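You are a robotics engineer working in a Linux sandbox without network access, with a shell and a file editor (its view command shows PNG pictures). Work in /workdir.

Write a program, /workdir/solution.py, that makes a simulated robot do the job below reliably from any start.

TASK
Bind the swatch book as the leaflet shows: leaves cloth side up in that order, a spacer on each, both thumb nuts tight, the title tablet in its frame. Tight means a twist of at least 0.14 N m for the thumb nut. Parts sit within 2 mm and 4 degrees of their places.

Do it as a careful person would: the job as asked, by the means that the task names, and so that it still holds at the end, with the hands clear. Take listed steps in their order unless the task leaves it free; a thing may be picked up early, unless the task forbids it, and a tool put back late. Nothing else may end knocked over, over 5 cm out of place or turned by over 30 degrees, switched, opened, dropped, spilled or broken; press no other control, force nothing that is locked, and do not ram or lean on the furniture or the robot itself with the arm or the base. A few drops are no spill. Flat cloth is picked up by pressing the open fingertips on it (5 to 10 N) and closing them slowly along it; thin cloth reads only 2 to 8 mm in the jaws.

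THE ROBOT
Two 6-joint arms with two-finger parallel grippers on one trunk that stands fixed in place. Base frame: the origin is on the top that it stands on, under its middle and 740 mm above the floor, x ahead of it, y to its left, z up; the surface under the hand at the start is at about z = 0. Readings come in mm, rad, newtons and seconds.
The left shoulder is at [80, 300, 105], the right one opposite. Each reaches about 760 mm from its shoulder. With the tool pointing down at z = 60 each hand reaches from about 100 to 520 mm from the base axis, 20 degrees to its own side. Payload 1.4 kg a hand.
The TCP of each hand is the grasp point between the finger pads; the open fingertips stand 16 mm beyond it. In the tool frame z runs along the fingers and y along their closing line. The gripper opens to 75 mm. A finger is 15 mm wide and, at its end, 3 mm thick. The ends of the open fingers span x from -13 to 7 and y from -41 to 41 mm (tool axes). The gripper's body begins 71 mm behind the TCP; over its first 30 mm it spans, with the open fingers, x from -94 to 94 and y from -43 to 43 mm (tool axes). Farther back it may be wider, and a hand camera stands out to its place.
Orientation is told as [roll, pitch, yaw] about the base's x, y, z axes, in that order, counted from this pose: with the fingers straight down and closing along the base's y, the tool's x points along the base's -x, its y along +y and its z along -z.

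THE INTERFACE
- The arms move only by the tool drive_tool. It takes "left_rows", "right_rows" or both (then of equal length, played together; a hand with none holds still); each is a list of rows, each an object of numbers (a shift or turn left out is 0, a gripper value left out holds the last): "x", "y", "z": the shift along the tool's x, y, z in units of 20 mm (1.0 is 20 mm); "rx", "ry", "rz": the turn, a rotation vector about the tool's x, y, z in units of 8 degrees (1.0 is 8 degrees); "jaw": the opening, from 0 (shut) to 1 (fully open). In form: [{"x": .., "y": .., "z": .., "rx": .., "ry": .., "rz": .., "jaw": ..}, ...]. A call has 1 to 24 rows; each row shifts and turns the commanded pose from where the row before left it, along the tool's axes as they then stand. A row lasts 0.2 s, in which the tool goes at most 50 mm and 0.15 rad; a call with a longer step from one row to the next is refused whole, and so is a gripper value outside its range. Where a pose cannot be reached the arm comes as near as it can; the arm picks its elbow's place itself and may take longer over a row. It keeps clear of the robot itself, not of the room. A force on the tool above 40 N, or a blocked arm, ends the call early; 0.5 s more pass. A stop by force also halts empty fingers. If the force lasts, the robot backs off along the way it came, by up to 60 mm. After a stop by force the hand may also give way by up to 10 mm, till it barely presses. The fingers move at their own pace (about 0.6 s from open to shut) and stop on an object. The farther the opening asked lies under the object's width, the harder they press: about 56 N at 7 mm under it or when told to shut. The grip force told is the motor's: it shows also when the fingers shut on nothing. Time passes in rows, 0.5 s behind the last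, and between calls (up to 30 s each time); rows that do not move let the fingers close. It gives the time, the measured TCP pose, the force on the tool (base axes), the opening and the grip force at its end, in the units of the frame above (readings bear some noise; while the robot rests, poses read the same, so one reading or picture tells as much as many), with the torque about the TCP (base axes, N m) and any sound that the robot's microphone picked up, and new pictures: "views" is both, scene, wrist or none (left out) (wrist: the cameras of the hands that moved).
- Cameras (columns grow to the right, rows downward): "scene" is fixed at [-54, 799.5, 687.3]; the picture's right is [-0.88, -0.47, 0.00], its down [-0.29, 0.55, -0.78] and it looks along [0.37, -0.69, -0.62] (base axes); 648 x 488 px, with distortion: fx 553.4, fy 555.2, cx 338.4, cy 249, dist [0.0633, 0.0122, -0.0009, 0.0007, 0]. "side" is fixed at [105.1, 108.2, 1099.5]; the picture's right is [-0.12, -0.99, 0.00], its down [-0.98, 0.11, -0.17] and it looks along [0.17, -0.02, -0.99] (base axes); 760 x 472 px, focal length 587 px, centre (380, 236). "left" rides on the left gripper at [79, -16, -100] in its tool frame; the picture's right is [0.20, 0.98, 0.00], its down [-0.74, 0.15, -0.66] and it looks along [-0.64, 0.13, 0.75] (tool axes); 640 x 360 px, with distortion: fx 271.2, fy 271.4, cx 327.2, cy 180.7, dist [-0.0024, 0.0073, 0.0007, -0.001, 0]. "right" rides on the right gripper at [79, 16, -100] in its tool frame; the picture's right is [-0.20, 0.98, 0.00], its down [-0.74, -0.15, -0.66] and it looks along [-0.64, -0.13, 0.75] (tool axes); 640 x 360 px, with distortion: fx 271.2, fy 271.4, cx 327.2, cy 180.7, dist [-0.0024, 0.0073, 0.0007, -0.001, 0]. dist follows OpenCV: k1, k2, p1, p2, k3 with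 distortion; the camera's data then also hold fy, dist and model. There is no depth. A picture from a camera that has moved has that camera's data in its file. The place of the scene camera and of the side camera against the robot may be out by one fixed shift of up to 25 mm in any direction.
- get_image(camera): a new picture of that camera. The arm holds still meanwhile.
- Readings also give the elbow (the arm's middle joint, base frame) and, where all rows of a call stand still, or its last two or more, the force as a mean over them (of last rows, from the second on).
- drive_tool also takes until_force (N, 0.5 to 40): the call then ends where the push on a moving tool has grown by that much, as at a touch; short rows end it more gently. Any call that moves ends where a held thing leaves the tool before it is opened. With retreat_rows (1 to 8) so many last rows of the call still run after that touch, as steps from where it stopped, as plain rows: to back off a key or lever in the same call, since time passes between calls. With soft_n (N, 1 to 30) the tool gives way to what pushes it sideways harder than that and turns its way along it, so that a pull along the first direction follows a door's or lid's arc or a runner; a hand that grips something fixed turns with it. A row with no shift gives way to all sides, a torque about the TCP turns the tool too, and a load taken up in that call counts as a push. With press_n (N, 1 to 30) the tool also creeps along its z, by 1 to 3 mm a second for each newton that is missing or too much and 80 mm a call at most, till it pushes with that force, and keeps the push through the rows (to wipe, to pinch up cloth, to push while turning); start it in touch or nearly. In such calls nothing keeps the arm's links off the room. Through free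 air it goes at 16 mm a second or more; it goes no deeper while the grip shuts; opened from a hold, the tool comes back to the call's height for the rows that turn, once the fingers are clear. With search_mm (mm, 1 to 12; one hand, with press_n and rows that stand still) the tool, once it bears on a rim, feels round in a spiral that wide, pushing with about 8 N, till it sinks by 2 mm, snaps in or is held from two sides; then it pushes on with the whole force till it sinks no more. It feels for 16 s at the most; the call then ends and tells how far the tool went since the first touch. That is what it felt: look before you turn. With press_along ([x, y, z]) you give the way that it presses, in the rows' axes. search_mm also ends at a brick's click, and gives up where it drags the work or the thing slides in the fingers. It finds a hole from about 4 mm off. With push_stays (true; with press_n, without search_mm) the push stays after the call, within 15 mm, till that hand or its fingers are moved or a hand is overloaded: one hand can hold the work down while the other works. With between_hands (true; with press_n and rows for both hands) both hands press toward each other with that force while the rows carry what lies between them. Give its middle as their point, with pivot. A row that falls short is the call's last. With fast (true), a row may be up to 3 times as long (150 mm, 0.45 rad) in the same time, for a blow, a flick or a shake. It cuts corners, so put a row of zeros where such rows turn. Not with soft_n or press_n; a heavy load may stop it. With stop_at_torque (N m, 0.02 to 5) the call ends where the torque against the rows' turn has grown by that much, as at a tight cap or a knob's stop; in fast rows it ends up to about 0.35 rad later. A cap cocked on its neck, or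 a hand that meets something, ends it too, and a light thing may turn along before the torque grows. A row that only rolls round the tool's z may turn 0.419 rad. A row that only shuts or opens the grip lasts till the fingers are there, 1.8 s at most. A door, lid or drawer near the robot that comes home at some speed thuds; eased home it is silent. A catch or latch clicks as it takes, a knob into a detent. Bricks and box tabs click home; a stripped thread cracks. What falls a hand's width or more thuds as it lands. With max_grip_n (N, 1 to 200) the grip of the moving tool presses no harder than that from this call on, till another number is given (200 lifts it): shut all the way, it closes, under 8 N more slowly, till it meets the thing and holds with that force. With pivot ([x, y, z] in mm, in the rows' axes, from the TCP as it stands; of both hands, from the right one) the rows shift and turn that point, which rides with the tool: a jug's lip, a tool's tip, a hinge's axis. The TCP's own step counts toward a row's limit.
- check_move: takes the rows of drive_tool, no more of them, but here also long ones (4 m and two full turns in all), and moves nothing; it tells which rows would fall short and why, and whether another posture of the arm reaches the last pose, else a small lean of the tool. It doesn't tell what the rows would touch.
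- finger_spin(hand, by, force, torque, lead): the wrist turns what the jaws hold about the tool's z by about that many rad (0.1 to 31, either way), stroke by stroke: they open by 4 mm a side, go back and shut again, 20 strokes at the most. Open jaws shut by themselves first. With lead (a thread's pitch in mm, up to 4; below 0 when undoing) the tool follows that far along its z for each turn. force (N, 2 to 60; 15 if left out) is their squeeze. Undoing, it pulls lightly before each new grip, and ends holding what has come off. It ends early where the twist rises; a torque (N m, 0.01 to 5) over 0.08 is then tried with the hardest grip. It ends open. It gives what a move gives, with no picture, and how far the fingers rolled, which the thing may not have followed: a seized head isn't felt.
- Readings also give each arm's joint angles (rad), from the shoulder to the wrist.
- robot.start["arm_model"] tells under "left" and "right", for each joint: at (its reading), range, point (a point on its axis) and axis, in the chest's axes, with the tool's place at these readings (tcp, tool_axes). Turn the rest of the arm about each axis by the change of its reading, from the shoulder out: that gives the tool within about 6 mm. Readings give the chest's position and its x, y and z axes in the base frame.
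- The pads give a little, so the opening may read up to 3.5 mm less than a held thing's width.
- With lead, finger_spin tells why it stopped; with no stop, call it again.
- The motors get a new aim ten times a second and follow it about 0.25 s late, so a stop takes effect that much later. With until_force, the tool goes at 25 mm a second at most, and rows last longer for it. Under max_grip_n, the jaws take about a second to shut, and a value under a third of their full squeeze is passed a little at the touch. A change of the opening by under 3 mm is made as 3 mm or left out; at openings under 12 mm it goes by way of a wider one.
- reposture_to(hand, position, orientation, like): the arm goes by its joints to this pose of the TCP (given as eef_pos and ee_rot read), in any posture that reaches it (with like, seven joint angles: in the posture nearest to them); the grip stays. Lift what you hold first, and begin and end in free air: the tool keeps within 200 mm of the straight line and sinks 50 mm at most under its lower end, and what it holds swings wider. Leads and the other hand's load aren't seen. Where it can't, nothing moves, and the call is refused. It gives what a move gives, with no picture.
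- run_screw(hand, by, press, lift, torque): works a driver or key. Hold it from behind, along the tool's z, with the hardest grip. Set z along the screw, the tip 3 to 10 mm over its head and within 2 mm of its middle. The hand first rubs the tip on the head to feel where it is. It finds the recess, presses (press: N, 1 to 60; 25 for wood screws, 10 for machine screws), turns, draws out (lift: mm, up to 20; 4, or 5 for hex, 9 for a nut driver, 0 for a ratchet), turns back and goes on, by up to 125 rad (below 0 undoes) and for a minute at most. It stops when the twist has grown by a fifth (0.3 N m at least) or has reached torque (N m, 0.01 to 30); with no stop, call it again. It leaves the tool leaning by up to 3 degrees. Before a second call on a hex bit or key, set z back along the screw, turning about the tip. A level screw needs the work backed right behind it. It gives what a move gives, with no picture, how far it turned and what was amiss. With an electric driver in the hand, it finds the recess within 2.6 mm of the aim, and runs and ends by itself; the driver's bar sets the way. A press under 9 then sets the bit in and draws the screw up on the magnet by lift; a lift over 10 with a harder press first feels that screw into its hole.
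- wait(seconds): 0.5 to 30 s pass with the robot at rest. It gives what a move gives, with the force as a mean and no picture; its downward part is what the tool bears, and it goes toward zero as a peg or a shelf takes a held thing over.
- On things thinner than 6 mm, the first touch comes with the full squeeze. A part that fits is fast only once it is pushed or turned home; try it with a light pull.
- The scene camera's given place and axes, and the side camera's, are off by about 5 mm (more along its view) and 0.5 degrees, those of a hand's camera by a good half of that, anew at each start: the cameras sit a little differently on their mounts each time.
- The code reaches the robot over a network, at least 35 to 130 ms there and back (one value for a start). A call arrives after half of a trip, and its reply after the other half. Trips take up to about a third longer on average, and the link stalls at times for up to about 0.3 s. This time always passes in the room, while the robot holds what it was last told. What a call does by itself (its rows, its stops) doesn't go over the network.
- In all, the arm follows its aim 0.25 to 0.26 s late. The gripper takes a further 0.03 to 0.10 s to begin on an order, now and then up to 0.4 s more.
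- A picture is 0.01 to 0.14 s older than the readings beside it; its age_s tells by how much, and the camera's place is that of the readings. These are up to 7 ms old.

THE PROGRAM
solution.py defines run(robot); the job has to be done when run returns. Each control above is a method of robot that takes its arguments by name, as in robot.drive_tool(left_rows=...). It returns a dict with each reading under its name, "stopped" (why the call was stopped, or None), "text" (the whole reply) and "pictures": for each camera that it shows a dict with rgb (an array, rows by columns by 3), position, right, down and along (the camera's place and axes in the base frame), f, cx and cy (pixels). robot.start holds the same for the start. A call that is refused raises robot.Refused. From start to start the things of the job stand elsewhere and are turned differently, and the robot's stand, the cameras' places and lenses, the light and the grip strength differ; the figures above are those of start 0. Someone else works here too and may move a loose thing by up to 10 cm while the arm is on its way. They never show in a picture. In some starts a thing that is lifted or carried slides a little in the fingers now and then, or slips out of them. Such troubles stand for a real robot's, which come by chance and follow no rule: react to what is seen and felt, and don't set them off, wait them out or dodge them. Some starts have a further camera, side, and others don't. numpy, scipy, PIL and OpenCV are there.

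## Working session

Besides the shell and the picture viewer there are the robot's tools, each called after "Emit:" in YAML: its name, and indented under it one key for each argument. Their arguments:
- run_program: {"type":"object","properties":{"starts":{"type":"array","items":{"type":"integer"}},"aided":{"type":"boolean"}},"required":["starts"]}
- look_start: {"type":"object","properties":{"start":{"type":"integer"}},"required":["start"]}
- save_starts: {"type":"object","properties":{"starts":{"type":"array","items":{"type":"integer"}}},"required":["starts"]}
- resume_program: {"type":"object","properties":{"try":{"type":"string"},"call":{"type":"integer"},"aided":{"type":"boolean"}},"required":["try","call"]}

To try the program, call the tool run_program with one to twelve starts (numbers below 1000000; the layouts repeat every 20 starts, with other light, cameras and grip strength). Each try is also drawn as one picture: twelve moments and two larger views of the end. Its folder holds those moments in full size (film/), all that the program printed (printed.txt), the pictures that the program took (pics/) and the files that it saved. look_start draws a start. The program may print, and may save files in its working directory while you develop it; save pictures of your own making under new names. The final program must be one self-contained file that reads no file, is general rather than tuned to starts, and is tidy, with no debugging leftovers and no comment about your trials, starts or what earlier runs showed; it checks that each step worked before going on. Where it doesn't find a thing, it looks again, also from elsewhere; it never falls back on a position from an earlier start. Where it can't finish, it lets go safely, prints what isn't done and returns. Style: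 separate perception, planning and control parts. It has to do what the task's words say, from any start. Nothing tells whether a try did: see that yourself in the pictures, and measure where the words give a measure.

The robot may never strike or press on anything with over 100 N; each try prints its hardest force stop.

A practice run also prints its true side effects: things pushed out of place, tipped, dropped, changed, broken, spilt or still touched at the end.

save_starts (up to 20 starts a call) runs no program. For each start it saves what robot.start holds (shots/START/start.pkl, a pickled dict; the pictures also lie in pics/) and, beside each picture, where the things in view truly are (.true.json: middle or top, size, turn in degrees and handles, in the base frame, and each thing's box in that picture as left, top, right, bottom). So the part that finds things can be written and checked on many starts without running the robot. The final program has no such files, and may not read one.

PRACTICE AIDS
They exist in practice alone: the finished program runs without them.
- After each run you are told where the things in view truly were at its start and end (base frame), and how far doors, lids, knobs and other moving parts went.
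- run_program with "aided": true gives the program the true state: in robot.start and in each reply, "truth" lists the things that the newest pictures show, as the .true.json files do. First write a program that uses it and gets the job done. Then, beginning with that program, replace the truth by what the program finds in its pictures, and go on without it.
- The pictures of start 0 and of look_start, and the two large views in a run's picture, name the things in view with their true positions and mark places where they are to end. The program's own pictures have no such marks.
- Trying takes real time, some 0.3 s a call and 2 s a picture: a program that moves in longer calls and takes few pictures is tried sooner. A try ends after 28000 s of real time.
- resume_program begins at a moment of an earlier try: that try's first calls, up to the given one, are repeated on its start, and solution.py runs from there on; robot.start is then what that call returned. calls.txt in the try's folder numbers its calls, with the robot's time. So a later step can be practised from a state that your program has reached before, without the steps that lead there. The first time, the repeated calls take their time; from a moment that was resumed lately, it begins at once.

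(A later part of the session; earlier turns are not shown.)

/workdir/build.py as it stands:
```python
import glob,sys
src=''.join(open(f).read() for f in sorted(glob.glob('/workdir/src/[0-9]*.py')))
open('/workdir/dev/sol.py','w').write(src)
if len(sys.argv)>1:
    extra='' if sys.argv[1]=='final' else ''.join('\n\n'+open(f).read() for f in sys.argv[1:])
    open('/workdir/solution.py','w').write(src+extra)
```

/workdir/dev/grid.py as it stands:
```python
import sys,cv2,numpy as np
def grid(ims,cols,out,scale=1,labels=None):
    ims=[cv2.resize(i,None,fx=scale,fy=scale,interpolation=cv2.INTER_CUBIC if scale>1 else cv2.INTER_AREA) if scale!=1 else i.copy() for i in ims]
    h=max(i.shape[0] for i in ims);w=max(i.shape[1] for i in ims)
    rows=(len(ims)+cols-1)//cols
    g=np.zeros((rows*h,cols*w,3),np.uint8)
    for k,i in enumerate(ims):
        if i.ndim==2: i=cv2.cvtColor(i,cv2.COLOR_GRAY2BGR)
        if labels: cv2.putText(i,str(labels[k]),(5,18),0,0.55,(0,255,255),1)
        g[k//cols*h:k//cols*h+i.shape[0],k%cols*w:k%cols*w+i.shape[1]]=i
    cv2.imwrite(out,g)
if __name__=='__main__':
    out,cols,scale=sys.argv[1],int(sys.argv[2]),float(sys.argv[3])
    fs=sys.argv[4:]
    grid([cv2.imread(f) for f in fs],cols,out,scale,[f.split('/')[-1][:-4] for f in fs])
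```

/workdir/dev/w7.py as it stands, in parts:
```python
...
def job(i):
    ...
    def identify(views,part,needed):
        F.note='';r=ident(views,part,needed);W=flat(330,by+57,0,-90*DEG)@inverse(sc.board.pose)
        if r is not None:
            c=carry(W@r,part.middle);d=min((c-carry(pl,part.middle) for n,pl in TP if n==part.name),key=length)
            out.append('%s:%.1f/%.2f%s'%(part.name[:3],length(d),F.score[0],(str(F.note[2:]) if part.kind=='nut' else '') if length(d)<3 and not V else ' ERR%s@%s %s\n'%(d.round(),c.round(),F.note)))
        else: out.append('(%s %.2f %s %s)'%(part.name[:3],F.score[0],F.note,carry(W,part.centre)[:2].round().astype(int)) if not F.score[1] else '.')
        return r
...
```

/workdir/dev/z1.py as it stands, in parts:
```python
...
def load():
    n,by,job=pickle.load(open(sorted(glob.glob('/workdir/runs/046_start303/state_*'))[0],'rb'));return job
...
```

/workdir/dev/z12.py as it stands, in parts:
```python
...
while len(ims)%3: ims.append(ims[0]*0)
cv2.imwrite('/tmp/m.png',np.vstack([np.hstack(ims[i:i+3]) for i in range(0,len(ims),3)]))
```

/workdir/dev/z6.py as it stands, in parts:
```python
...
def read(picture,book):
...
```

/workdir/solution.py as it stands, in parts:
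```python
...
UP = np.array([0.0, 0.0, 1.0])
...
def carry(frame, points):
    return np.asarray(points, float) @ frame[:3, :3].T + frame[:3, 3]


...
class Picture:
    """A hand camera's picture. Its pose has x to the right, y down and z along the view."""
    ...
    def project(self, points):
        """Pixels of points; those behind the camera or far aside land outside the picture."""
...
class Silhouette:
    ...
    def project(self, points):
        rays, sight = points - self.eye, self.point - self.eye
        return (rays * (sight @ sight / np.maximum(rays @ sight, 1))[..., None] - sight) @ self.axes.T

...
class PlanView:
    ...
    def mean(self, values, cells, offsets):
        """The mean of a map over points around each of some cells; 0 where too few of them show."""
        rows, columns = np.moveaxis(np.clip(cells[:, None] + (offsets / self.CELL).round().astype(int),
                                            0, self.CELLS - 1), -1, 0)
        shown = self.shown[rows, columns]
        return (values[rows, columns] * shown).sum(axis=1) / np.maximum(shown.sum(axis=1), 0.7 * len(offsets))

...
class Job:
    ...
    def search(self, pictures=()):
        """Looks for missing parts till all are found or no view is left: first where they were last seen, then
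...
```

Emit:
run_program:
  starts: [600,602,606,608]
  aided: true

```text
start 600: the program ran to its end; ended at 1789 s after 662 calls; force stops 5, the hardest at 47 N; side effects: none; picture: runs/053_start600/film.png
truly, at the start (base frame, mm): red swatch leaf middle [410.0, -215.0, 17.0], turned 0.0 degrees; card spacer middle [255.0, 470.0, 16.0], turned -90.0 degrees; yellow swatch leaf middle [410.0, 305.0, 17.0], turned 0.0 degrees; card spacer middle [255.0, 360.0, 16.0], turned -90.0 degrees; green swatch leaf middle [410.0, -305.0, 17.0], turned 0.0 degrees; card spacer middle [255.0, 250.0, 16.0], turned -90.0 degrees; blue swatch leaf middle [410.0, 485.0, 17.0], turned 0.0 degrees; card spacer middle [255.0, -180.0, 16.0], turned -90.0 degrees; purple swatch leaf middle [410.0, 395.0, 17.0], turned 0.0 degrees; card spacer middle [255.0, -290.0, 16.0], turned -90.0 degrees; front cover middle [412.0, -125.0, 18.0], turned 0.0 degrees; title tablet middle [455.0, 170.0, 17.0], turned -90.0 degrees; thumb nut middle [472.0, 90.0, 13.0], turned 7.0 degrees; thumb nut middle [391.0, 118.0, 13.0], turned 172.0 degrees; binding board middle [370.0, 90.0, 7.0], turned -90.0 degrees; back cover middle [330.0, 88.0, 28.0], turned -90.0 degrees
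truly, at the end (base frame, mm): red swatch leaf middle [410.0, -215.0, 17.0], turned 0.0 degrees; card spacer middle [255.0, 470.0, 16.0], turned -90.0 degrees; yellow swatch leaf middle [410.0, 305.0, 17.0], turned 0.0 degrees; card spacer middle [255.0, 360.0, 16.0], turned -90.0 degrees; green swatch leaf middle [410.0, -305.0, 17.0], turned 0.0 degrees; card spacer middle [254.0, 250.0, 16.0], turned -93.0 degrees; blue swatch leaf middle [410.0, 485.0, 17.0], turned 0.0 degrees; card spacer middle [255.0, -180.0, 16.0], turned -90.0 degrees; purple swatch leaf middle [410.0, 395.0, 17.0], turned 0.0 degrees; card spacer middle [255.0, -290.0, 16.0], turned -90.0 degrees; front cover middle [412.0, -125.0, 18.0], turned 0.0 degrees; title tablet middle [455.0, 170.0, 17.0], turned -90.0 degrees; thumb nut middle [218.0, -13.0, 18.0], turned -23.0 degrees; thumb nut middle [221.0, -34.0, 56.0], turned -82.0 degrees; binding board middle [370.0, 90.0, 7.0], turned -90.0 degrees; back cover middle [174.0, 33.0, 26.0], turned 126.0 degrees
Trying again: the nut did not get down to its spot.
Trying again: the nut did not get down to its spot.
Trying again: the nut has tipped in the fingers.
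Trying again: the right arm did not get to [ 200. -450.  140.].
Trying again: the nut was not between the jaws.
Trying again: the nut is not where it was.
Not done: the nut could not be fitted. Still to be fitted: red leaf, yellow leaf, green leaf, blue leaf, purpl
END 662 t 1789.4 cpu 677

start 602: the program ran to its end; ended at 892 s after 452 calls; force stops 6, the hardest at 49 N; side effects: none; picture: runs/053_start602/film.png
truly, at the start (base frame, mm): red swatch leaf middle [410.0, -215.0, 17.0], turned 0.0 degrees; card spacer middle [255.0, 470.0, 16.0], turned -90.0 degrees; yellow swatch leaf middle [410.0, 305.0, 17.0], turned 0.0 degrees; card spacer middle [255.0, 360.0, 16.0], turned -90.0 degrees; green swatch leaf middle [410.0, -305.0, 17.0], turned 0.0 degrees; card spacer middle [255.0, 250.0, 16.0], turned -90.0 degrees; blue swatch leaf middle [410.0, 485.0, 17.0], turned 0.0 degrees; card spacer middle [255.0, -180.0, 16.0], turned -90.0 degrees; purple swatch leaf middle [410.0, 395.0, 17.0], turned 0.0 degrees; card spacer middle [255.0, -290.0, 16.0], turned -90.0 degrees; front cover middle [412.0, -125.0, 18.0], turned 0.0 degrees; title tablet middle [455.0, 170.0, 17.0], turned -90.0 degrees; thumb nut middle [272.0, 45.0, 13.0], turned 175.0 degrees; thumb nut middle [239.0, -64.0, 13.0], turned -173.0 degrees; binding board middle [370.0, 90.0, 7.0], turned -90.0 degrees; back cover middle [330.0, 88.0, 28.0], turned -90.0 degrees
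truly, at the end (base frame, mm): red swatch leaf middle [410.0, -215.0, 17.0], turned 0.0 degrees; card spacer middle [255.0, 470.0, 16.0], turned -90.0 degrees; yellow swatch leaf middle [410.0, 305.0, 17.0], turned 0.0 degrees; card spacer middle [255.0, 360.0, 16.0], turned -90.0 degrees; green swatch leaf middle [410.0, -305.0, 17.0], turned 0.0 degrees; card spacer middle [255.0, 250.0, 16.0], turned -90.0 degrees; blue swatch leaf middle [410.0, 485.0, 17.0], turned 0.0 degrees; card spacer middle [255.0, -180.0, 16.0], turned -90.0 degrees; purple swatch leaf middle [410.0, 395.0, 17.0], turned 0.0 degrees; card spacer middle [255.0, -290.0, 16.0], turned -90.0 degrees; front cover middle [412.0, -125.0, 18.0], turned 0.0 degrees; title tablet middle [455.0, 170.0, 17.0], turned -90.0 degrees; thumb nut middle [151.0, 2.0, 49.0], turned 173.0 degrees; thumb nut middle [241.0, 15.0, 13.0], turned 12.0 degrees; binding board middle [370.0, 90.0, 7.0], turned -90.0 degrees; back cover middle [136.0, 83.0, 22.0], turned 101.0 degrees
Trying again: the nut has tipped in the fingers.
Trying again: the nut did not get down to its spot.
Trying again: the nut did not get down to its spot.
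Trying again: the nut did not get down to its spot.
Trying again: the nut did not get down to its spot.
Trying again: the nut did not get down to its spot.
Not done: the nut could not be fitted. Still to be fitted: red leaf, yellow leaf, green leaf, blue leaf, purpl
END 452 t 892.4 cpu 218

start 606: the program ran to its end; ended at 601 s after 439 calls; force stops 0; side effects: none; picture: runs/053_start606/film.png
truly, at the start (base frame, mm): red swatch leaf middle [410.0, -265.0, 17.0], turned 0.0 degrees; card spacer middle [255.0, 420.0, 16.0], turned -90.0 degrees; yellow swatch leaf middle [410.0, 255.0, 17.0], turned 0.0 degrees; card spacer middle [255.0, 310.0, 16.0], turned -90.0 degrees; green swatch leaf middle [410.0, -355.0, 17.0], turned 0.0 degrees; card spacer middle [255.0, 200.0, 16.0], turned -90.0 degrees; blue swatch leaf middle [410.0, 435.0, 17.0], turned 0.0 degrees; card spacer middle [255.0, -230.0, 16.0], turned -90.0 degrees; purple swatch leaf middle [410.0, 345.0, 17.0], turned 0.0 degrees; card spacer middle [255.0, -340.0, 16.0], turned -90.0 degrees; front cover middle [412.0, -175.0, 18.0], turned 0.0 degrees; title tablet middle [455.0, 120.0, 17.0], turned -90.0 degrees; thumb nut middle [239.0, 44.0, 13.0], turned -89.0 degrees; thumb nut middle [442.0, 58.0, 13.0], turned -163.0 degrees; binding board middle [370.0, 40.0, 7.0], turned -90.0 degrees; back cover middle [330.0, 38.0, 28.0], turned -90.0 degrees
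truly, at the end (base frame, mm): red swatch leaf middle [410.0, -265.0, 17.0], turned 0.0 degrees; card spacer middle [255.0, 420.0, 16.0], turned -90.0 degrees; yellow swatch leaf middle [410.0, 255.0, 17.0], turned 0.0 degrees; card spacer middle [255.0, 310.0, 16.0], turned -90.0 degrees; green swatch leaf middle [410.0, -355.0, 17.0], turned 0.0 degrees; card spacer middle [262.0, 202.0, 16.0], turned -80.0 degrees; blue swatch leaf middle [410.0, 435.0, 17.0], turned 0.0 degrees; card spacer middle [255.0, -230.0, 16.0], turned -90.0 degrees; purple swatch leaf middle [410.0, 345.0, 17.0], turned 0.0 degrees; card spacer middle [255.0, -340.0, 16.0], turned -90.0 degrees; front cover middle [412.0, -175.0, 18.0], turned 0.0 degrees; title tablet middle [455.0, 120.0, 17.0], turned -90.0 degrees; thumb nut middle [227.0, -1.0, 13.0], turned 145.0 degrees; thumb nut middle [442.0, 58.0, 13.0], turned -163.0 degrees; binding board middle [370.0, 40.0, 7.0], turned -90.0 degrees; back cover middle [111.0, 35.0, 25.0], turned 152.0 degrees
Trying again: the nut did not get down to its spot.
Trying again: the nut did not get down to its spot.
Trying again: the nut has slid in the fingers.
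Trying again: the nut has tipped in the fingers.
Trying again: the nut did not meet its post.
Trying again: the nut has tipped in the fingers.
Not done: the nut could not be fitted. Still to be fitted: red leaf, yellow leaf, green leaf, blue leaf, purpl
END 439 t 601.2 cpu 81

start 608: the program ran to its end; ended at 464 s after 305 calls; force stops 0; side effects: none; picture: runs/053_start608/film.png
truly, at the start (base frame, mm): red swatch leaf middle [410.0, -215.0, 17.0], turned 0.0 degrees; card spacer middle [255.0, 470.0, 16.0], turned -90.0 degrees; yellow swatch leaf middle [410.0, 305.0, 17.0], turned 0.0 degrees; card spacer middle [255.0, 360.0, 16.0], turned -90.0 degrees; green swatch leaf middle [410.0, -305.0, 17.0], turned 0.0 degrees; card spacer middle [255.0, 250.0, 16.0], turned -90.0 degrees; blue swatch leaf middle [410.0, 485.0, 17.0], turned 0.0 degrees; card spacer middle [255.0, -180.0, 16.0], turned -90.0 degrees; purple swatch leaf middle [410.0, 395.0, 17.0], turned 0.0 degrees; card spacer middle [255.0, -290.0, 16.0], turned -90.0 degrees; front cover middle [412.0, -125.0, 18.0], turned 0.0 degrees; title tablet middle [455.0, 170.0, 17.0], turned -90.0 degrees; thumb nut middle [250.0, 169.0, 13.0], turned -151.0 degrees; thumb nut middle [225.0, 81.0, 13.0], turned 2.0 degrees; binding board middle [370.0, 90.0, 7.0], turned -90.0 degrees; back cover middle [330.0, 88.0, 28.0], turned -90.0 degrees
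truly, at the end (base frame, mm): red swatch leaf middle [410.0, -215.0, 17.0], turned 0.0 degrees; card spacer middle [255.0, 470.0, 16.0], turned -90.0 degrees; yellow swatch leaf middle [410.0, 305.0, 17.0], turned 0.0 degrees; card spacer middle [255.0, 360.0, 16.0], turned -90.0 degrees; green swatch leaf middle [410.0, -305.0, 17.0], turned 0.0 degrees; card spacer middle [255.0, 250.0, 16.0], turned -90.0 degrees; blue swatch leaf middle [410.0, 485.0, 17.0], turned 0.0 degrees; card spacer middle [255.0, -180.0, 16.0], turned -90.0 degrees; purple swatch leaf middle [410.0, 395.0, 17.0], turned 0.0 degrees; card spacer middle [255.0, -290.0, 16.0], turned -90.0 degrees; front cover middle [412.0, -125.0, 18.0], turned 0.0 degrees; title tablet middle [455.0, 170.0, 17.0], turned -90.0 degrees; thumb nut middle [227.0, -4.0, 13.0], turned 35.0 degrees; thumb nut middle [225.0, 81.0, 13.0], turned 2.0 degrees; binding board middle [370.0, 90.0, 7.0], turned -90.0 degrees; back cover middle [116.0, 57.0, 25.0], turned 169.0 degrees
Trying again: the nut has tipped in the fingers.
Trying again: the nut did not get down to its spot.
Trying again: the nut did not get down to its spot.
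Trying again: the nut did not get down to its spot.
Trying again: the nut has tipped in the fingers.
Trying again: the nut has tipped in the fingers.
Not done: experiment over. Still to be fitted: red leaf, yellow leaf, green leaf, blue leaf, purple leaf, fron
END 305 t 464.2 cpu 61
```

```bash
cd /workdir && python build.py final && for d in $(ls -d runs/053*); do echo $d; grep -E "^X|STOPPED|Trying|SOUND" $d/log.txt | cut -c1-170; done
```

```text
runs/053_start600
X 1 on 1.00 F [2.3, -0.3, 1.1] [('thumb', [330.0, 171.0, 55.0], 146.0, 0), ('back ', [330.0, 88.0, 28.0], -90.0, 0)]
X 1 unscrewed F [1.0, -0.9, -1.0] [('thumb', [326.0, 170.0, 61.0], 150.0, 2), ('back ', [328.0, 88.0, 31.0], -88.0, 2)]
X 1 risen F [-0.4, -0.1, -2.0] [('thumb', [327.0, 171.0, 77.0], 151.0, 2), ('back ', [331.0, 89.0, 48.0], -88.0, 2)]
Trying again: the nut has tipped in the fingers.
Trying again: the nut did not get down to its spot.
Trying again: the nut did not get down to its spot.
Trying again: the nut did not get down to its spot.
Trying again: the nut did not get down to its spot.
Trying again: the nut did not get down to its spot.
Trying again: the nut did not get down to its spot.
   STOPPED 180 drive_tool stopped in row 8 (right hand): the arm was blocked; the commanded pose is now the measured one
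Trying again: the right arm did not get to [ 200. -450.  160.].
   STOPPED 262 drive_tool stopped in row 6 (left hand): the force on the tool passed its limit at 42 N (the readings are from after the stop); the commanded pose is now t
Trying again: the nut did not get down to its spot.
Trying again: the nut did not get down to its spot.
X 2 on 1.00 F [1.5, 0.6, -0.1] [('thumb', [331.0, 171.0, 54.0], 21.0, 1), ('thumb', [346.0, 164.0, 67.0], -40.0, 5), ('back ', [267.0, 179.0, 33.0], 170.0, 5)]
X 2 turned in F [3.9, -0.7, -0.7] [('thumb', [330.0, 171.0, 51.0], 4.0, 1), ('thumb', [343.0, 160.0, 64.0], -56.0, 3), ('back ', [269.0, 193.0, 32.0], 156.0, 3)]
X 2 unscrewed F [0.7, -1.1, -0.5] [('thumb', [330.0, 171.0, 62.0], 72.0, 0), ('thumb', [346.0, 179.0, 75.0], 10.0, 6), ('back ', [287.0, 126.0, 39.0], -137.0, 6)]
X 2 risen F [-4.9, 2.4, -4.0] [('thumb', [330.0, 171.0, 77.0], 72.0, 0), ('thumb', [345.0, 179.0, 90.0], 10.0, 12), ('back ', [290.0, 127.0, 47.0], -137.0, 12)]
Trying again: the nut has tipped in the fingers.
   STOPPED 511 drive_tool stopped in row 8 (right hand): the arm was blocked; the commanded pose is now the measured one
Trying again: the right arm did not get to [ 200. -450.  140.].
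   STOPPED 584 drive_tool stopped in row 1 (left hand): the force on the tool passed its limit at 45 N (the readings are from after the stop); the commanded pose is now t
   STOPPED 588 drive_tool stopped in row 2 (left hand): the force on the tool passed its limit at 47 N (the readings are from after the stop); the commanded pose is now t
   STOPPED 591 drive_tool stopped in row 2 (left hand): the force on the tool passed its limit at 41 N (the readings are from after the stop); the commanded pose is now t
   STOPPED 593 drive_tool stopped in row 3 (left hand): the force on the tool passed its limit at 47 N (the readings are from after the stop); the commanded pose is now t
Trying again: the nut was not between the jaws.
Trying again: the nut is not where it was.
runs/053_start602
X 1 on 1.00 F [3.5, -2.0, 4.4] [('thumb', [330.0, 172.0, 55.0], 149.0, 0), ('back ', [330.0, 89.0, 28.0], -90.0, 0)]
X 1 unscrewed F [0.5, -0.2, -1.0] [('thumb', [328.0, 170.0, 60.0], 153.0, 2), ('back ', [330.0, 88.0, 30.0], -90.0, 2)]
X 1 risen F [0.8, -0.3, -1.7] [('thumb', [325.0, 171.0, 77.0], 153.0, 2), ('back ', [328.0, 89.0, 47.0], -89.0, 2)]
Trying again: the nut has tipped in the fingers.
X 2 on 1.00 F [0.0, -0.6, -0.1] [('thumb', [227.0, -2.0, 56.0], 59.0, 2), ('thumb', [332.0, 171.0, 52.0], 163.0, 0), ('back ', [145.0, -8.0, 26.0], -176.0, 2)]
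X 2 turned in F [-1.4, 0.9, -0.5] [('thumb', [227.0, -2.0, 56.0], 59.0, 2), ('thumb', [332.0, 171.0, 48.0], 146.0, 0), ('back ', [145.0, -8.0, 26.0], -176.0, 2)]
X 2 unscrewed F [1.1, -1.1, 0.6] [('thumb', [227.0, -2.0, 56.0], 59.0, 2), ('thumb', [330.0, 169.0, 57.0], -146.0, 1), ('back ', [145.0, -8.0, 26.0], -176.0, 2)]
X 2 risen F [0.4, -0.1, -1.8] [('thumb', [227.0, -2.0, 56.0], 59.0, 2), ('thumb', [329.0, 170.0, 76.0], -146.0, 1), ('back ', [145.0, -8.0, 26.0], -176.0, 2)]
Trying again: the nut has tipped in the fingers.
   STOPPED 192 drive_tool stopped in row 7 (left hand): the force on the tool passed its limit at 44 N (the readings are from after the stop); the commanded pose is now t
Trying again: the nut did not get down to its spot.
   STOPPED 198 drive_tool stopped in row 7 (left hand): the force on the tool passed its limit at 47 N (the readings are from after the stop); the commanded pose is now t
Trying again: the nut did not get down to its spot.
   STOPPED 206 drive_tool stopped in row 7 (left hand): the force on the tool passed its limit at 44 N (the readings are from after the stop); the commanded pose is now t
Trying again: the nut did not get down to its spot.
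Trying again: the nut did not get down to its spot.
   STOPPED 216 drive_tool stopped in row 3 (left hand): the force on the tool passed its limit at 49 N (the readings are from after the stop); the commanded pose is now t
Trying again: the nut did not get down to its spot.
X 3 on 1.00 F [-0.1, 0.3, -0.7] [('thumb', [224.0, -4.0, 56.0], -106.0, 4), ('thumb', [332.0, 171.0, 54.0], -77.0, 180), ('back ', [182.0, 66.0, 26.0], 122.0, 4)]
X 3 turned in F [-4.3, 1.5, -1.9] [('thumb', [224.0, -4.0, 56.0], -106.0, 4), ('thumb', [332.0, 171.0, 49.0], -94.0, 180), ('back ', [182.0, 66.0, 26.0], 122.0, 4)]
X 3 unscrewed F [-0.2, -0.6, -0.1] [('thumb', [224.0, -4.0, 56.0], -106.0, 4), ('thumb', [332.0, 171.0, 61.0], -26.0, 179), ('back ', [182.0, 66.0, 26.0], 122.0, 4)]
X 3 risen F [0.0, 0.7, -0.5] [('thumb', [224.0, -4.0, 56.0], -106.0, 4), ('thumb', [331.0, 171.0, 76.0], -26.0, 179), ('back ', [182.0, 66.0, 26.0], 122.0, 4)]
Trying again: the nut has tipped in the fingers.
   STOPPED 328 drive_tool stopped in row 2 (left hand): the force on the tool passed its limit at 40 N (the readings are from after the stop); the commanded pose is now t
Trying again: the nut did not get down to its spot.
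Trying again: the nut did not get down to its spot.
   STOPPED 344 drive_tool stopped in row 3 (left hand): the force on the tool passed its limit at 40 N (the readings are from after the stop); the commanded pose is now t
Trying again: the nut did not get down to its spot.
Trying again: the nut did not get down to its spot.
Trying again: the nut did not get down to its spot.
runs/053_start606
X 1 on 1.00 F [3.6, -2.8, 4.5] [('thumb', [330.0, 122.0, 55.0], -122.0, 0), ('back ', [330.0, 39.0, 28.0], -90.0, 0)]
X 1 unscrewed F [-4.7, 2.5, -3.9] [('thumb', [329.0, 121.0, 57.0], -118.0, 1), ('back ', [330.0, 38.0, 29.0], -90.0, 1)]
X 1 risen F [7.2, -3.6, -0.4] [('thumb', [327.0, 123.0, 79.0], -118.0, 1), ('back ', [330.0, 40.0, 50.0], -89.0, 1)]
Trying again: the nut has tipped in the fingers.
Trying again: the nut did not get down to its spot.
Trying again: the nut did not get down to its spot.
Trying again: the nut did not get down to its spot.
Trying again: the nut did not get down to its spot.
Trying again: the nut did not get down to its spot.
Trying again: the nut did not get down to its spot.
Trying again: the nut did not get down to its spot.
Trying again: the nut did not get down to its spot.
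X 1 unscrewed F [-4.9, 0.6, -1.8] [('thumb', [338.0, 121.0, 64.0], 102.0, 50), ('back ', [131.0, 32.0, 25.0], 158.0, 2)]
X 1 risen F [0.9, -0.3, -0.4] [('thumb', [337.0, 121.0, 72.0], 102.0, 50), ('back ', [131.0, 32.0, 25.0], 158.0, 2)]
Trying again: the nut has slid in the fingers.
X 2 on 1.00 F [-0.3, -0.3, 0.5] [('thumb', [332.0, 120.0, 50.0], -53.0, 1), ('back ', [126.0, 33.0, 25.0], 158.0, 2)]
X 2 turned in F [2.4, -2.0, 1.2] [('thumb', [333.0, 120.0, 46.0], -69.0, 1), ('back ', [126.0, 33.0, 25.0], 158.0, 2)]
X 2 unscrewed F [3.7, -2.1, 0.2] [('thumb', [330.0, 119.0, 55.0], -1.0, 1), ('back ', [126.0, 33.0, 25.0], 158.0, 2)]
X 2 risen F [-0.7, 0.1, -0.4] [('thumb', [331.0, 119.0, 75.0], -1.0, 1), ('back ', [126.0, 33.0, 25.0], 158.0, 2)]
Trying again: the nut has tipped in the fingers.
X 2 unscrewed F [2.0, -1.0, -0.6] [('thumb', [337.0, 116.0, 72.0], -55.0, 0), ('back ', [120.0, 38.0, 25.0], 156.0, 2)]
X 2 risen F [-0.6, 0.6, -0.9] [('thumb', [336.0, 117.0, 76.0], -55.0, 0), ('back ', [120.0, 38.0, 25.0], 156.0, 2)]
Trying again: the nut did not meet its post.
X 3 on 1.00 F [0.3, -0.1, -0.3] [('thumb', [333.0, 118.0, 51.0], -177.0, 1), ('back ', [116.0, 34.0, 25.0], 153.0, 2)]
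X 3 turned in F [-5.5, 3.7, -2.1] [('thumb', [332.0, 119.0, 45.0], 166.0, 0), ('back ', [116.0, 34.0, 25.0], 153.0, 2)]
X 3 unscrewed F [0.7, -1.1, -0.7] [('thumb', [332.0, 117.0, 53.0], -126.0, 1), ('back ', [116.0, 34.0, 25.0], 153.0, 2)]
X 3 risen F [-0.5, -0.1, -1.4] [('thumb', [330.0, 118.0, 73.0], -126.0, 1), ('back ', [116.0, 34.0, 25.0], 153.0, 2)]
Trying again: the nut has tipped in the fingers.
runs/053_start608
X 1 on 1.00 F [0.7, -0.2, 2.0] [('thumb', [330.0, 171.0, 55.0], -173.0, 0), ('back ', [330.0, 88.0, 28.0], -90.0, 0)]
X 1 unscrewed F [-0.7, 0.0, -1.1] [('thumb', [326.0, 170.0, 61.0], -169.0, 2), ('back ', [328.0, 87.0, 31.0], -88.0, 2)]
X 1 risen F [-2.1, 0.1, -2.8] [('thumb', [327.0, 170.0, 77.0], -168.0, 2), ('back ', [332.0, 88.0, 46.0], -87.0, 2)]
Trying again: the nut has tipped in the fingers.
Trying again: the nut did not get down to its spot.
Trying again: the nut did not get down to its spot.
Trying again: the nut did not get down to its spot.
X 2 on 1.00 F [0.9, 0.6, 0.3] [('thumb', [331.0, 171.0, 51.0], 178.0, 0), ('back ', [116.0, 57.0, 25.0], 169.0, 2)]
X 2 turned in F [5.2, -2.1, -0.8] [('thumb', [331.0, 172.0, 46.0], 162.0, 0), ('back ', [116.0, 57.0, 25.0], 169.0, 2)]
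X 2 unscrewed F [1.1, -0.2, -0.2] [('thumb', [331.0, 170.0, 56.0], -130.0, 0), ('back ', [116.0, 57.0, 25.0], 169.0, 2)]
X 2 risen F [1.1, -1.2, -0.3] [('thumb', [331.0, 171.0, 75.0], -130.0, 0), ('back ', [116.0, 57.0, 25.0], 169.0, 2)]
Trying again: the nut has tipped in the fingers.
X 3 on 1.00 F [1.3, 0.2, 0.5] [('thumb', [333.0, 170.0, 53.0], 117.0, 1), ('back ', [116.0, 57.0, 25.0], 169.0, 2)]
X 3 turned in F [2.9, 0.2, 0.9] [('thumb', [333.0, 171.0, 49.0], 100.0, 1), ('back ', [116.0, 57.0, 25.0], 169.0, 2)]
X 3 unscrewed F [1.8, -1.4, -0.7] [('thumb', [330.0, 170.0, 58.0], 168.0, 0), ('back ', [116.0, 57.0, 25.0], 169.0, 2)]
X 3 risen F [0.8, 0.0, -1.6] [('thumb', [330.0, 170.0, 75.0], 168.0, 0), ('back ', [116.0, 57.0, 25.0], 169.0, 2)]
Trying again: the nut has tipped in the fingers.
X 4 on 1.00 F [2.1, -0.5, 1.2] [('thumb', [332.0, 170.0, 49.0], 55.0, 0), ('back ', [116.0, 57.0, 25.0], 169.0, 2)]
X 4 unscrewed F [1.0, -1.1, -0.2] [('thumb', [331.0, 169.0, 60.0], 123.0, 1), ('back ', [116.0, 57.0, 25.0], 169.0, 2)]
X 4 risen F [-0.1, 0.4, -1.0] [('thumb', [331.0, 169.0, 73.0], 123.0, 0), ('back ', [116.0, 57.0, 25.0], 169.0, 2)]
```

```bash
cd /workdir && cp src_051/*.py src/ && python build.py final && cmp solution.py dev/solution_051.py && echo reverted && cat > dev/z14.py <<'EOF'
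from util import *
from PIL import Image
import re
def pic_of(f,place=None):
    d=json.load(open(f[:-3]+'json'));d['rgb']=np.array(Image.open(f).convert('RGB'));return Picture(d,place)
def corr(a,b,px):
    bl=[cv2.GaussianBlur(p.rgb.sum(-1),(0,0),2.5) for p in (a,b)]
    return np.corrcoef([cv2.getRectSubPix(g,(30,30),tuple(map(float,px))).ravel() for g in bl])[0,1]
out=[];PX=[]
for log in sorted(glob.glob('/workdir/runs/0[345]*/log.txt')):
    run=log.split('/')[-2]
    if run[:3]=='053' or run[:3]<'036': continue
    try: D={d['n']:d for d in pickle.load(open(f'/workdir/runs/{run}/data.pkl','rb'))}
    except Exception: continue
    fs=sorted((f for f in glob.glob(f'/workdir/runs/{run}/pics/*.png') if '/000_' not in f and f.endswith(('left.png','right.png'))),key=lambda f:int(os.path.basename(f).split('_')[0]))
    cur=None
    for l in open(log):
        if '== screw' in l: cur=dict(run=run,looks=[],press=[],end='');out.append(cur)
        elif cur is None: continue
        elif l.startswith('  look'): cur['looks'].append(int(l.split()[1]))
        elif 'PRESS' in l:
            n=int(l.split()[1]);b=D[cur['looks'][1]];d=D[n]
            if d['k']>=len(fs): continue
            p=pic_of(fs[d['k']],d['pose']);nut=[x[1] for x in d['bodies'] if x[2]][0];px=p.project(carry(nut,UP*12));PX.append(px)
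            g=re.search(r'nut \((-[456]\.5), 0\)',l)
            cur['press'].append(('g' if g else 'p',round(float(corr(p,pic_of(fs[b['k']]),px)),2)))
        elif l.startswith('Trying'): cur['end']=l.strip()[14:];cur=None
        elif l.startswith('A thumb'): cur['end']='ok';cur=None
out=[o for o in out if o['press']]
print(len(out),np.mean(PX,0),np.std(PX,0))
ok=[o for o in out if o['end']=='ok']
print('ok',len(ok),'last',np.sort([o['press'][-1][1] for o in ok])[:12])
print('gauge',np.sort([v for o in ok for k,v in o['press'] if k=='g'])[:12])
v=[v for o in ok for k,v in o['press'][:-1] if k=='p'];print('misses',len(v),np.sort(v)[:12])
for o in out:
    if o['end']!='ok' or min(v for k,v in o['press'])<0.93: print(o['run'],o['press'],o['end'])
P={n:pic_of(glob.glob(f'/workdir/runs/051_start600/pics/{n}_*.png')[0]) for n in (561,567,575,582,589,596,603,611,612)}
for px in (np.mean(PX,0),(330,160),(330,164)): print(px,{n:round(float(corr(P[n],P[561],px)),2) for n in P})
EOF
cd dev && OMP_NUM_THREADS=1 timeout 550 python z14.py
```

```text
reverted
104 [327.97 162.85] [3.99 4.01]
ok 99 last [0.92 0.93 0.93 0.93 0.96 0.97 0.97 0.98 0.98 0.98 0.98 0.98]
gauge [1. 1. 1. 1. 1. 1. 1. 1. 1. 1. 1. 1.]
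misses 34 [0.95 0.96 0.96 0.96 0.97 0.97 0.97 0.97 0.97 0.97 0.97 0.97]
042_start207 [('g', 0.99), ('p', 1.0), ('p', 1.0), ('p', 0.98), ('p', 0.97), ('p', 0.97), ('p', 0.91), ('p', 0.88), ('p', 0.9), ('p', 0.89), ('p', 0.89)] the nut did not go on.
042_start207 [('g', 1.0), ('p', 0.93), ('p', 0.94), ('p', 0.94), ('p', 0.94), ('p', 0.8)] the board has been moved.
042_start210 [('g', 1.0), ('p', 1.0), ('p', 0.97), ('p', 0.98), ('p', 0.98), ('p', 0.98), ('p', 0.99), ('p', 0.98), ('p', 0.97), ('p', 0.97), ('p', 0.98)] the nut did not go on.
042_start217 [('g', 1.0), ('p', 0.99), ('p', 0.99), ('p', 0.99), ('p', 0.99), ('p', 0.99), ('p', 0.99), ('p', 0.95), ('p', 0.95), ('p', 0.75), ('p', 0.75)] the nut did not go on.
048_start441 [('g', 1.0), ('p', 0.96), ('p', 0.92)] ok
050_start513 [('g', 1.0), ('p', 0.9)] the nut has tipped in the fingers.
[327.97 162.85] {561: 1.0, 567: 1.0, 575: 0.67, 582: 0.66, 589: 0.67, 596: 0.67, 603: 0.67, 611: 0.68, 612: 0.67}
(330, 160) {561: 1.0, 567: 1.0, 575: 0.67, 582: 0.66, 589: 0.67, 596: 0.66, 603: 0.67, 611: 0.53, 612: 0.53}
(330, 164) {561: 1.0, 567: 1.0, 575: 0.68, 582: 0.66, 589: 0.68, 596: 0.69, 603: 0.68, 611: 0.74, 612: 0.73}
```

```bash
cd /workdir && grep -l -E "tipped in the fingers|come off its post" runs/*/log.txt runs/*/printed.txt | grep -v 053 | tr '\n' ' '; echo; grep -B22 -A14 "tipped in the" runs/050_start513/log.txt | cut -c1-170; grep -c "nut has slid" runs/0[45]*/printed.txt | grep -v ":0"
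```

```text
runs/022_start12/log.txt runs/030_start34/log.txt runs/033_start108/log.txt runs/033_start38/log.txt runs/039_start38/log.txt runs/040_start38/log.txt runs/050_start513/log.txt runs/030_start34/printed.txt runs/033_start38/printed.txt runs/050_start513/printed.txt runs/051_start600/printed.txt 
  look 708 l [234.  -0.  67.] innov [ 0.3  0.3 -0.3  0.1 -0.  -0. ] n738 0.83 t0.3 F [0.3, 0.0, 0.3]
      measure nut 0.93 [233.2   0.5   6.    0.    0.    0. ] d [0.  0.6 0.  0.  0.  0. ] 
  look 710 l [233.   1.  42.] innov [ 0.3  0.5  0.5 -0.   0.1 -0.1] n643 0.85 t0.3 F [0.8, -2.4, 1.0]
      measure nut 0.90 [233.4   0.6   6.    0.    0.    0. ] d [0.2 0.  0.  0.  0.  0. ] 
      jaws 714 20.9 34.8
  look 716 l [233.   2.  42.] innov [ 0.1 -0.  -0.  -0.1  0.   0. ] n553 0.91 t0.2 F [0.4, -0.2, -1.7]
      load 0.93 [233.    2.2  23.5   0.5   0.3  -0.2] dgrip [-0.4  0.1 -0.3  0.   0.  -0. ] slide 0.5 
716 == screw left nut t 1024.2 [334.   75.9  42.3   0.    0.  -37.2] 
  look 719 l [332.  72.  91.] innov [-1.3 -1.8 -0.4  0.4 -0.7 -0.1] n1040 0.82 t0.8 F [2.9, -2.0, 1.3]
      load 0.92 [332.4  71.9  71.9   0.8  -0.8 -37.2] dgrip [-0.1  0.  -0.1 -0.   0.  -0. ] slide 0.1 
  look 722 l [335.  76.  72.] innov [-0.2  0.1 -0.3 -0.  -0.   0.1] n1164 0.88 t0.7 F [1.6, -1.4, 0.9]
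      load 0.53 [335.   76.2  53.7  -0.1  -0.1 -37.4] dgrip [ 0. -0. -0. -0.  0.  0.] slide 0.3 
      home_in 726 tries 4 [ 0.64  0.15  0.3   0.17 -0.14  0.28]
  look 728 l [338.  73.  67.] innov [ 0.3  0.1 -0.   0.1 -0.   0.1] n1164 0.80 t0.7 F [3.0, -1.0, 3.3]
      load 0.59 [339.   73.2  48.3   0.3  -0.3 -36.8] dgrip [ 0.  0. -0.  0.  0. -0.] slide 0.3 
      PRESS 728 nut (-4.5, 0) [ 5.6  0.9 -1.6  0.3 -0.3  0.4] tool xy [-5.6  0.3] []
      home_in 733 tries 4 [-0.44 -0.07  0.25 -0.21 -0.03 -0.01]
  look 735 l [334.  75.  66.] innov [-0.4 -0.4 -0.1  0.  -0.1 -0.1] n1150 0.89 t0.7 F [4.4, -4.4, 4.5]
      load -0.11 [332.8  75.8  49.   -0.1  -0.3 -37.4] dgrip [ 0. -0. -0.  0. -0.  0.] slide 0.0 
      PRESS 735 nut (0.7, -0.2) [-0.9 -0.9 -1.  -0.1 -0.3 -0.1] tool xy [ 0.9 -0.7] []
  look 736 l [334.  75.  66.] innov [-0. -0. -0.  0.  0. -0.] n1132 0.86 t0.6 F [4.4, -4.4, 4.5]
      load -0.09 [332.8  75.7  49.   -0.1  -0.3 -37.4] dgrip [ 0. -0. -0.  0. -0. -0.] slide 0.0 
Trying again: the nut has tipped in the fingers.
737 == put_down left nut t 1049.1 [ 233.2   -0.6    6.    -0.2    0.2 -124.2] 
  look 741 l [232.  -1.  43.] innov [ 0.1  0.3 -1.7  0.3  0.2 -0.2] n393 0.83 t0.4 F [-0.5, -0.7, 0.6]
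      load 0.63 [ 233.1   -0.1   18.1   -0.2    0.2 -124.3] dgrip [ 0.  -0.   7.9  0.  -0.   0. ] slide 4.5 
745 #### next nut t 1059.9 cpu 113
  look 749 l [230.  39.  89.] innov [-1.1 -0.6 -1.4  0.1 -0.8 -0.2] n1074 0.88 t0.5 F [0.3, 0.8, -1.1]
  look 751 l [267.  26.  90.] innov [ 0.7  0.4 -0.2  0.3  0.1  0.2] n575 0.85 t0.3 F [-0.9, 2.1, 0.0]
  look 754 l [199.  20.  90.] innov [ 0.1  0.1 -0.4 -0.1  0.2 -0.4] n634 0.85 t0.3 F [2.7, -4.3, 1.2]
    FOUND nut [232.2  -2.8   6.    0.    0.    0. ] 
  find_parts 3 t0.4 missing [] hints []
754 == pick left nut t 1076.7 [232.2  -2.8   6.    0.    0.    0. ] tool [232.2  -2.8  26.5 180.    0.  180. ]
  look 758 l [232.  -3.  67.] innov [-0.3 -0.7 -1.1  0.3 -0.3 -0. ] n730 0.87 t0.3 F [-0.3, 0.6, 1.1]
      measure nut 0.95 [232.5  -2.5   6.    0.    0.    0. ] d [0.2 0.3 0.  0.  0.  0. ] 
  look 760 l [232.  -3.  42.] innov [ 0.1  0.1  0.   0.  -0.  -0. ] n675 0.86 t0.3 F [-1.0, -1.0, 0.6]
      measure nut 0.92 [232.5  -2.6   6.    0.    0.    0. ] d [ 0.1 -0.1  0.   0.   0.   0. ] 
runs/049_start509/printed.txt:1
runs/053_start606/printed.txt:1
```

```bash
cd /workdir/dev && sed -e "s/run\[:3\]<'036'/run[:3]>='036'/; s#runs/0\[345\]#runs/0[123]#" z14.py > z15.py && OMP_NUM_THREADS=1 timeout 550 python z15.py 2>&1 | cut -c1-260 | head -30
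```

```text
numpy/_core/fromnumeric.py:3860: RuntimeWarning: Mean of empty slice.
  return _methods._mean(a, axis=axis, dtype=dtype,
numpy/_core/_methods.py:144: RuntimeWarning: invalid value encountered in scalar divide
  ret = ret.dtype.type(ret / rcount)
numpy/_core/_methods.py:222: RuntimeWarning: Degrees of freedom <= 0 for slice
  ret = _var(a, axis=axis, dtype=dtype, out=out, ddof=ddof,
numpy/_core/_methods.py:180: RuntimeWarning: invalid value encountered in divide
  arrmean = um.true_divide(arrmean, div, out=arrmean,
numpy/_core/_methods.py:214: RuntimeWarning: invalid value encountered in scalar divide
  ret = ret.dtype.type(ret / rcount)
0 nan nan
ok 0 last []
gauge []
misses 0 []
Traceback (most recent call last):
  File "/workdir/dev/z15.py", line 38, in <module>
    for px in (np.mean(PX,0),(330,160),(330,164)): print(px,{n:round(float(corr(P[n],P[561],px)),2) for n in P})
                                                                           ~~~~^^^^^^^^^^^^^^^^
  File "/workdir/dev/z15.py", line 8, in corr
    return np.corrcoef([cv2.getRectSubPix(g,(30,30),tuple(map(float,px))).ravel() for g in bl])[0,1]
                                                          ~~~^^^^^^^^^^
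TypeError: 'numpy.float64' object is not iterable
```

```bash
cd /workdir/dev && cat > z16.py <<'EOF'
from util import *
from PIL import Image
rows=[]
def pic_of(f,place=None):
    d=json.load(open(f[:-3]+'json'));d['rgb']=np.array(Image.open(f).convert('RGB'));return Picture(d,place)
def corr(a,b,px):
    bl=[cv2.GaussianBlur(p.rgb.sum(-1),(0,0),2.5) for p in (a,b)]
    return np.corrcoef([cv2.getRectSubPix(g,(30,30),tuple(map(float,px))).ravel() for g in bl])[0,1]
for run in '022_start12 030_start34 033_start108 033_start38 039_start38 040_start38 050_start513'.split():
    D={d['n']:d for d in pickle.load(open(f'/workdir/runs/{run}/data.pkl','rb'))}
    fs=sorted((f for f in glob.glob(f'/workdir/runs/{run}/pics/*.png') if '/000_' not in f and f.endswith(('left.png','right.png'))),key=lambda f:int(os.path.basename(f).split('_')[0]))
    L=open(f'/workdir/runs/{run}/log.txt').read().split('\n');looks=[]
    for i,l in enumerate(L):
        if '== screw' in l: looks=[]
        elif l.startswith('  look'): looks.append((int(l.split()[1]),i))
        elif 'tipped in the' in l or 'come off its' in l:
            held=[(n,j) for n,j in looks if any(x[2] for x in D[n]['bodies'])]
            nxt=[int(x.split()[1]) for x in L[i:] if x.startswith('  look')][:1]
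            ns=[held[1][0],held[-1][0]]+([looks[-1][0]] if 'come off' in l else nxt)
            print(run,l[-32:],ns,[x.strip()[:150] for x in L[held[-1][1]-3:i] if 'PRESS' in x or 'ERR' in x][-2:])
            if D[ns[-1]]['k']>=len(fs) or len(ns)<3: continue
            P=[pic_of(fs[D[n]['k']],D[n]['pose']) for n in ns];nut=[x[1] for x in D[ns[1]]['bodies'] if x[2]][0];c=corr(P[0],P[1],P[1].project(carry(nut,UP*12)))
            im=np.hstack([cv2.resize(((p.rgb[110:210,280:380,::-1]/255)**.7*255).astype(np.uint8),None,fx=2.6,fy=2.6,interpolation=cv2.INTER_CUBIC) for p in P])
            cv2.putText(im,'%s %.2f %s'%(run,c,l[-26:]),(5,16),0,.55,(0,255,255),2);rows.append(im)
if len(rows)%2: rows.append(rows[0]*0)
cv2.imwrite('/tmp/m.png',np.vstack([np.hstack(rows[i:i+2]) for i in range(0,len(rows),2)]))
EOF
OMP_NUM_THREADS=1 python z16.py
```

```text
022_start12 : the nut has come off its post. [741, 749, 749] ['load 0.52 [333.   75.9  54.2   0.2  -0.4 -36.4] dgrip [ 0.  0. -0. -0. -0.  0.] slide 0.6 ERR [ 0.2 -0.5 -0.8] yaw -39.8/84.0 tilt 0.4/0', 'load 0.48 [333.   78.1  48.6   0.2  -0.1 -36.6] dgrip [ 0.  0. -0.  0.  0. -0.] slide 0.1 ERR [-0.7 -0.3 -1.4] yaw -40.0/84.0 tilt 0.2/0']
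030_start34 : the nut has come off its post. [811, 824, 824] ['load 0.05 [ 319.3   14.1   49.1    0.7    0.1 -140.1] dgrip [ 0.  0. -0.  0. -0. -0.] slide 0.0 ERR [-0.1 -1.2  0.1] yaw -138.4/10.0 tilt 0.7/18', 'PRESS 824 nut (0, 0) [ 0.1  0.5 -0.9  0.7  0.1  0.1] tool xy [-0.3 -0.2] [[330.0, 25.0, 56.0]]']
033_start108 : the nut has come off its post. [516, 530, 530] ['PRESS 529 nut (0, 0) [ 0.6  0.4 -1.6  0.1 -0.  -0.1] tool xy [-0.7  0.2] [[330.0, 171.0, 55.0]]', 'load 0.18 [331.8 173.   48.4   0.1  -0.  -23.1] dgrip [ 0.  0.  0. -0. -0. -0.] slide 0.0 ERR [0.6 0.1 0.4] yaw -25.3/-167.0 tilt 0.1/0']
033_start38 : the nut has come off its post. [725, 739, 739] ['PRESS 738 nut (0, 0) [ 0.7 -0.7 -0.7 -0.3 -0.3  0. ] tool xy [-0.7 -0.7] [[330.0, 74.0, 56.0]]', 'load 0.09 [335.2  77.2  49.3  -0.3  -0.3 -38.7] dgrip [-0.  0.  0. -0.  0.  0.] slide 0.0 ERR [ 0.2 -0.8  0.3] yaw -39.1/71.0 tilt 0.4/5']
Traceback (most recent call last):
  File "/workdir/dev/z16.py", line 19, in <module>
    ns=[held[1][0],held[-1][0]]+([looks[-1][0]] if 'come off' in l else nxt)
        ~~~~^^^
IndexError: list index out of range
```

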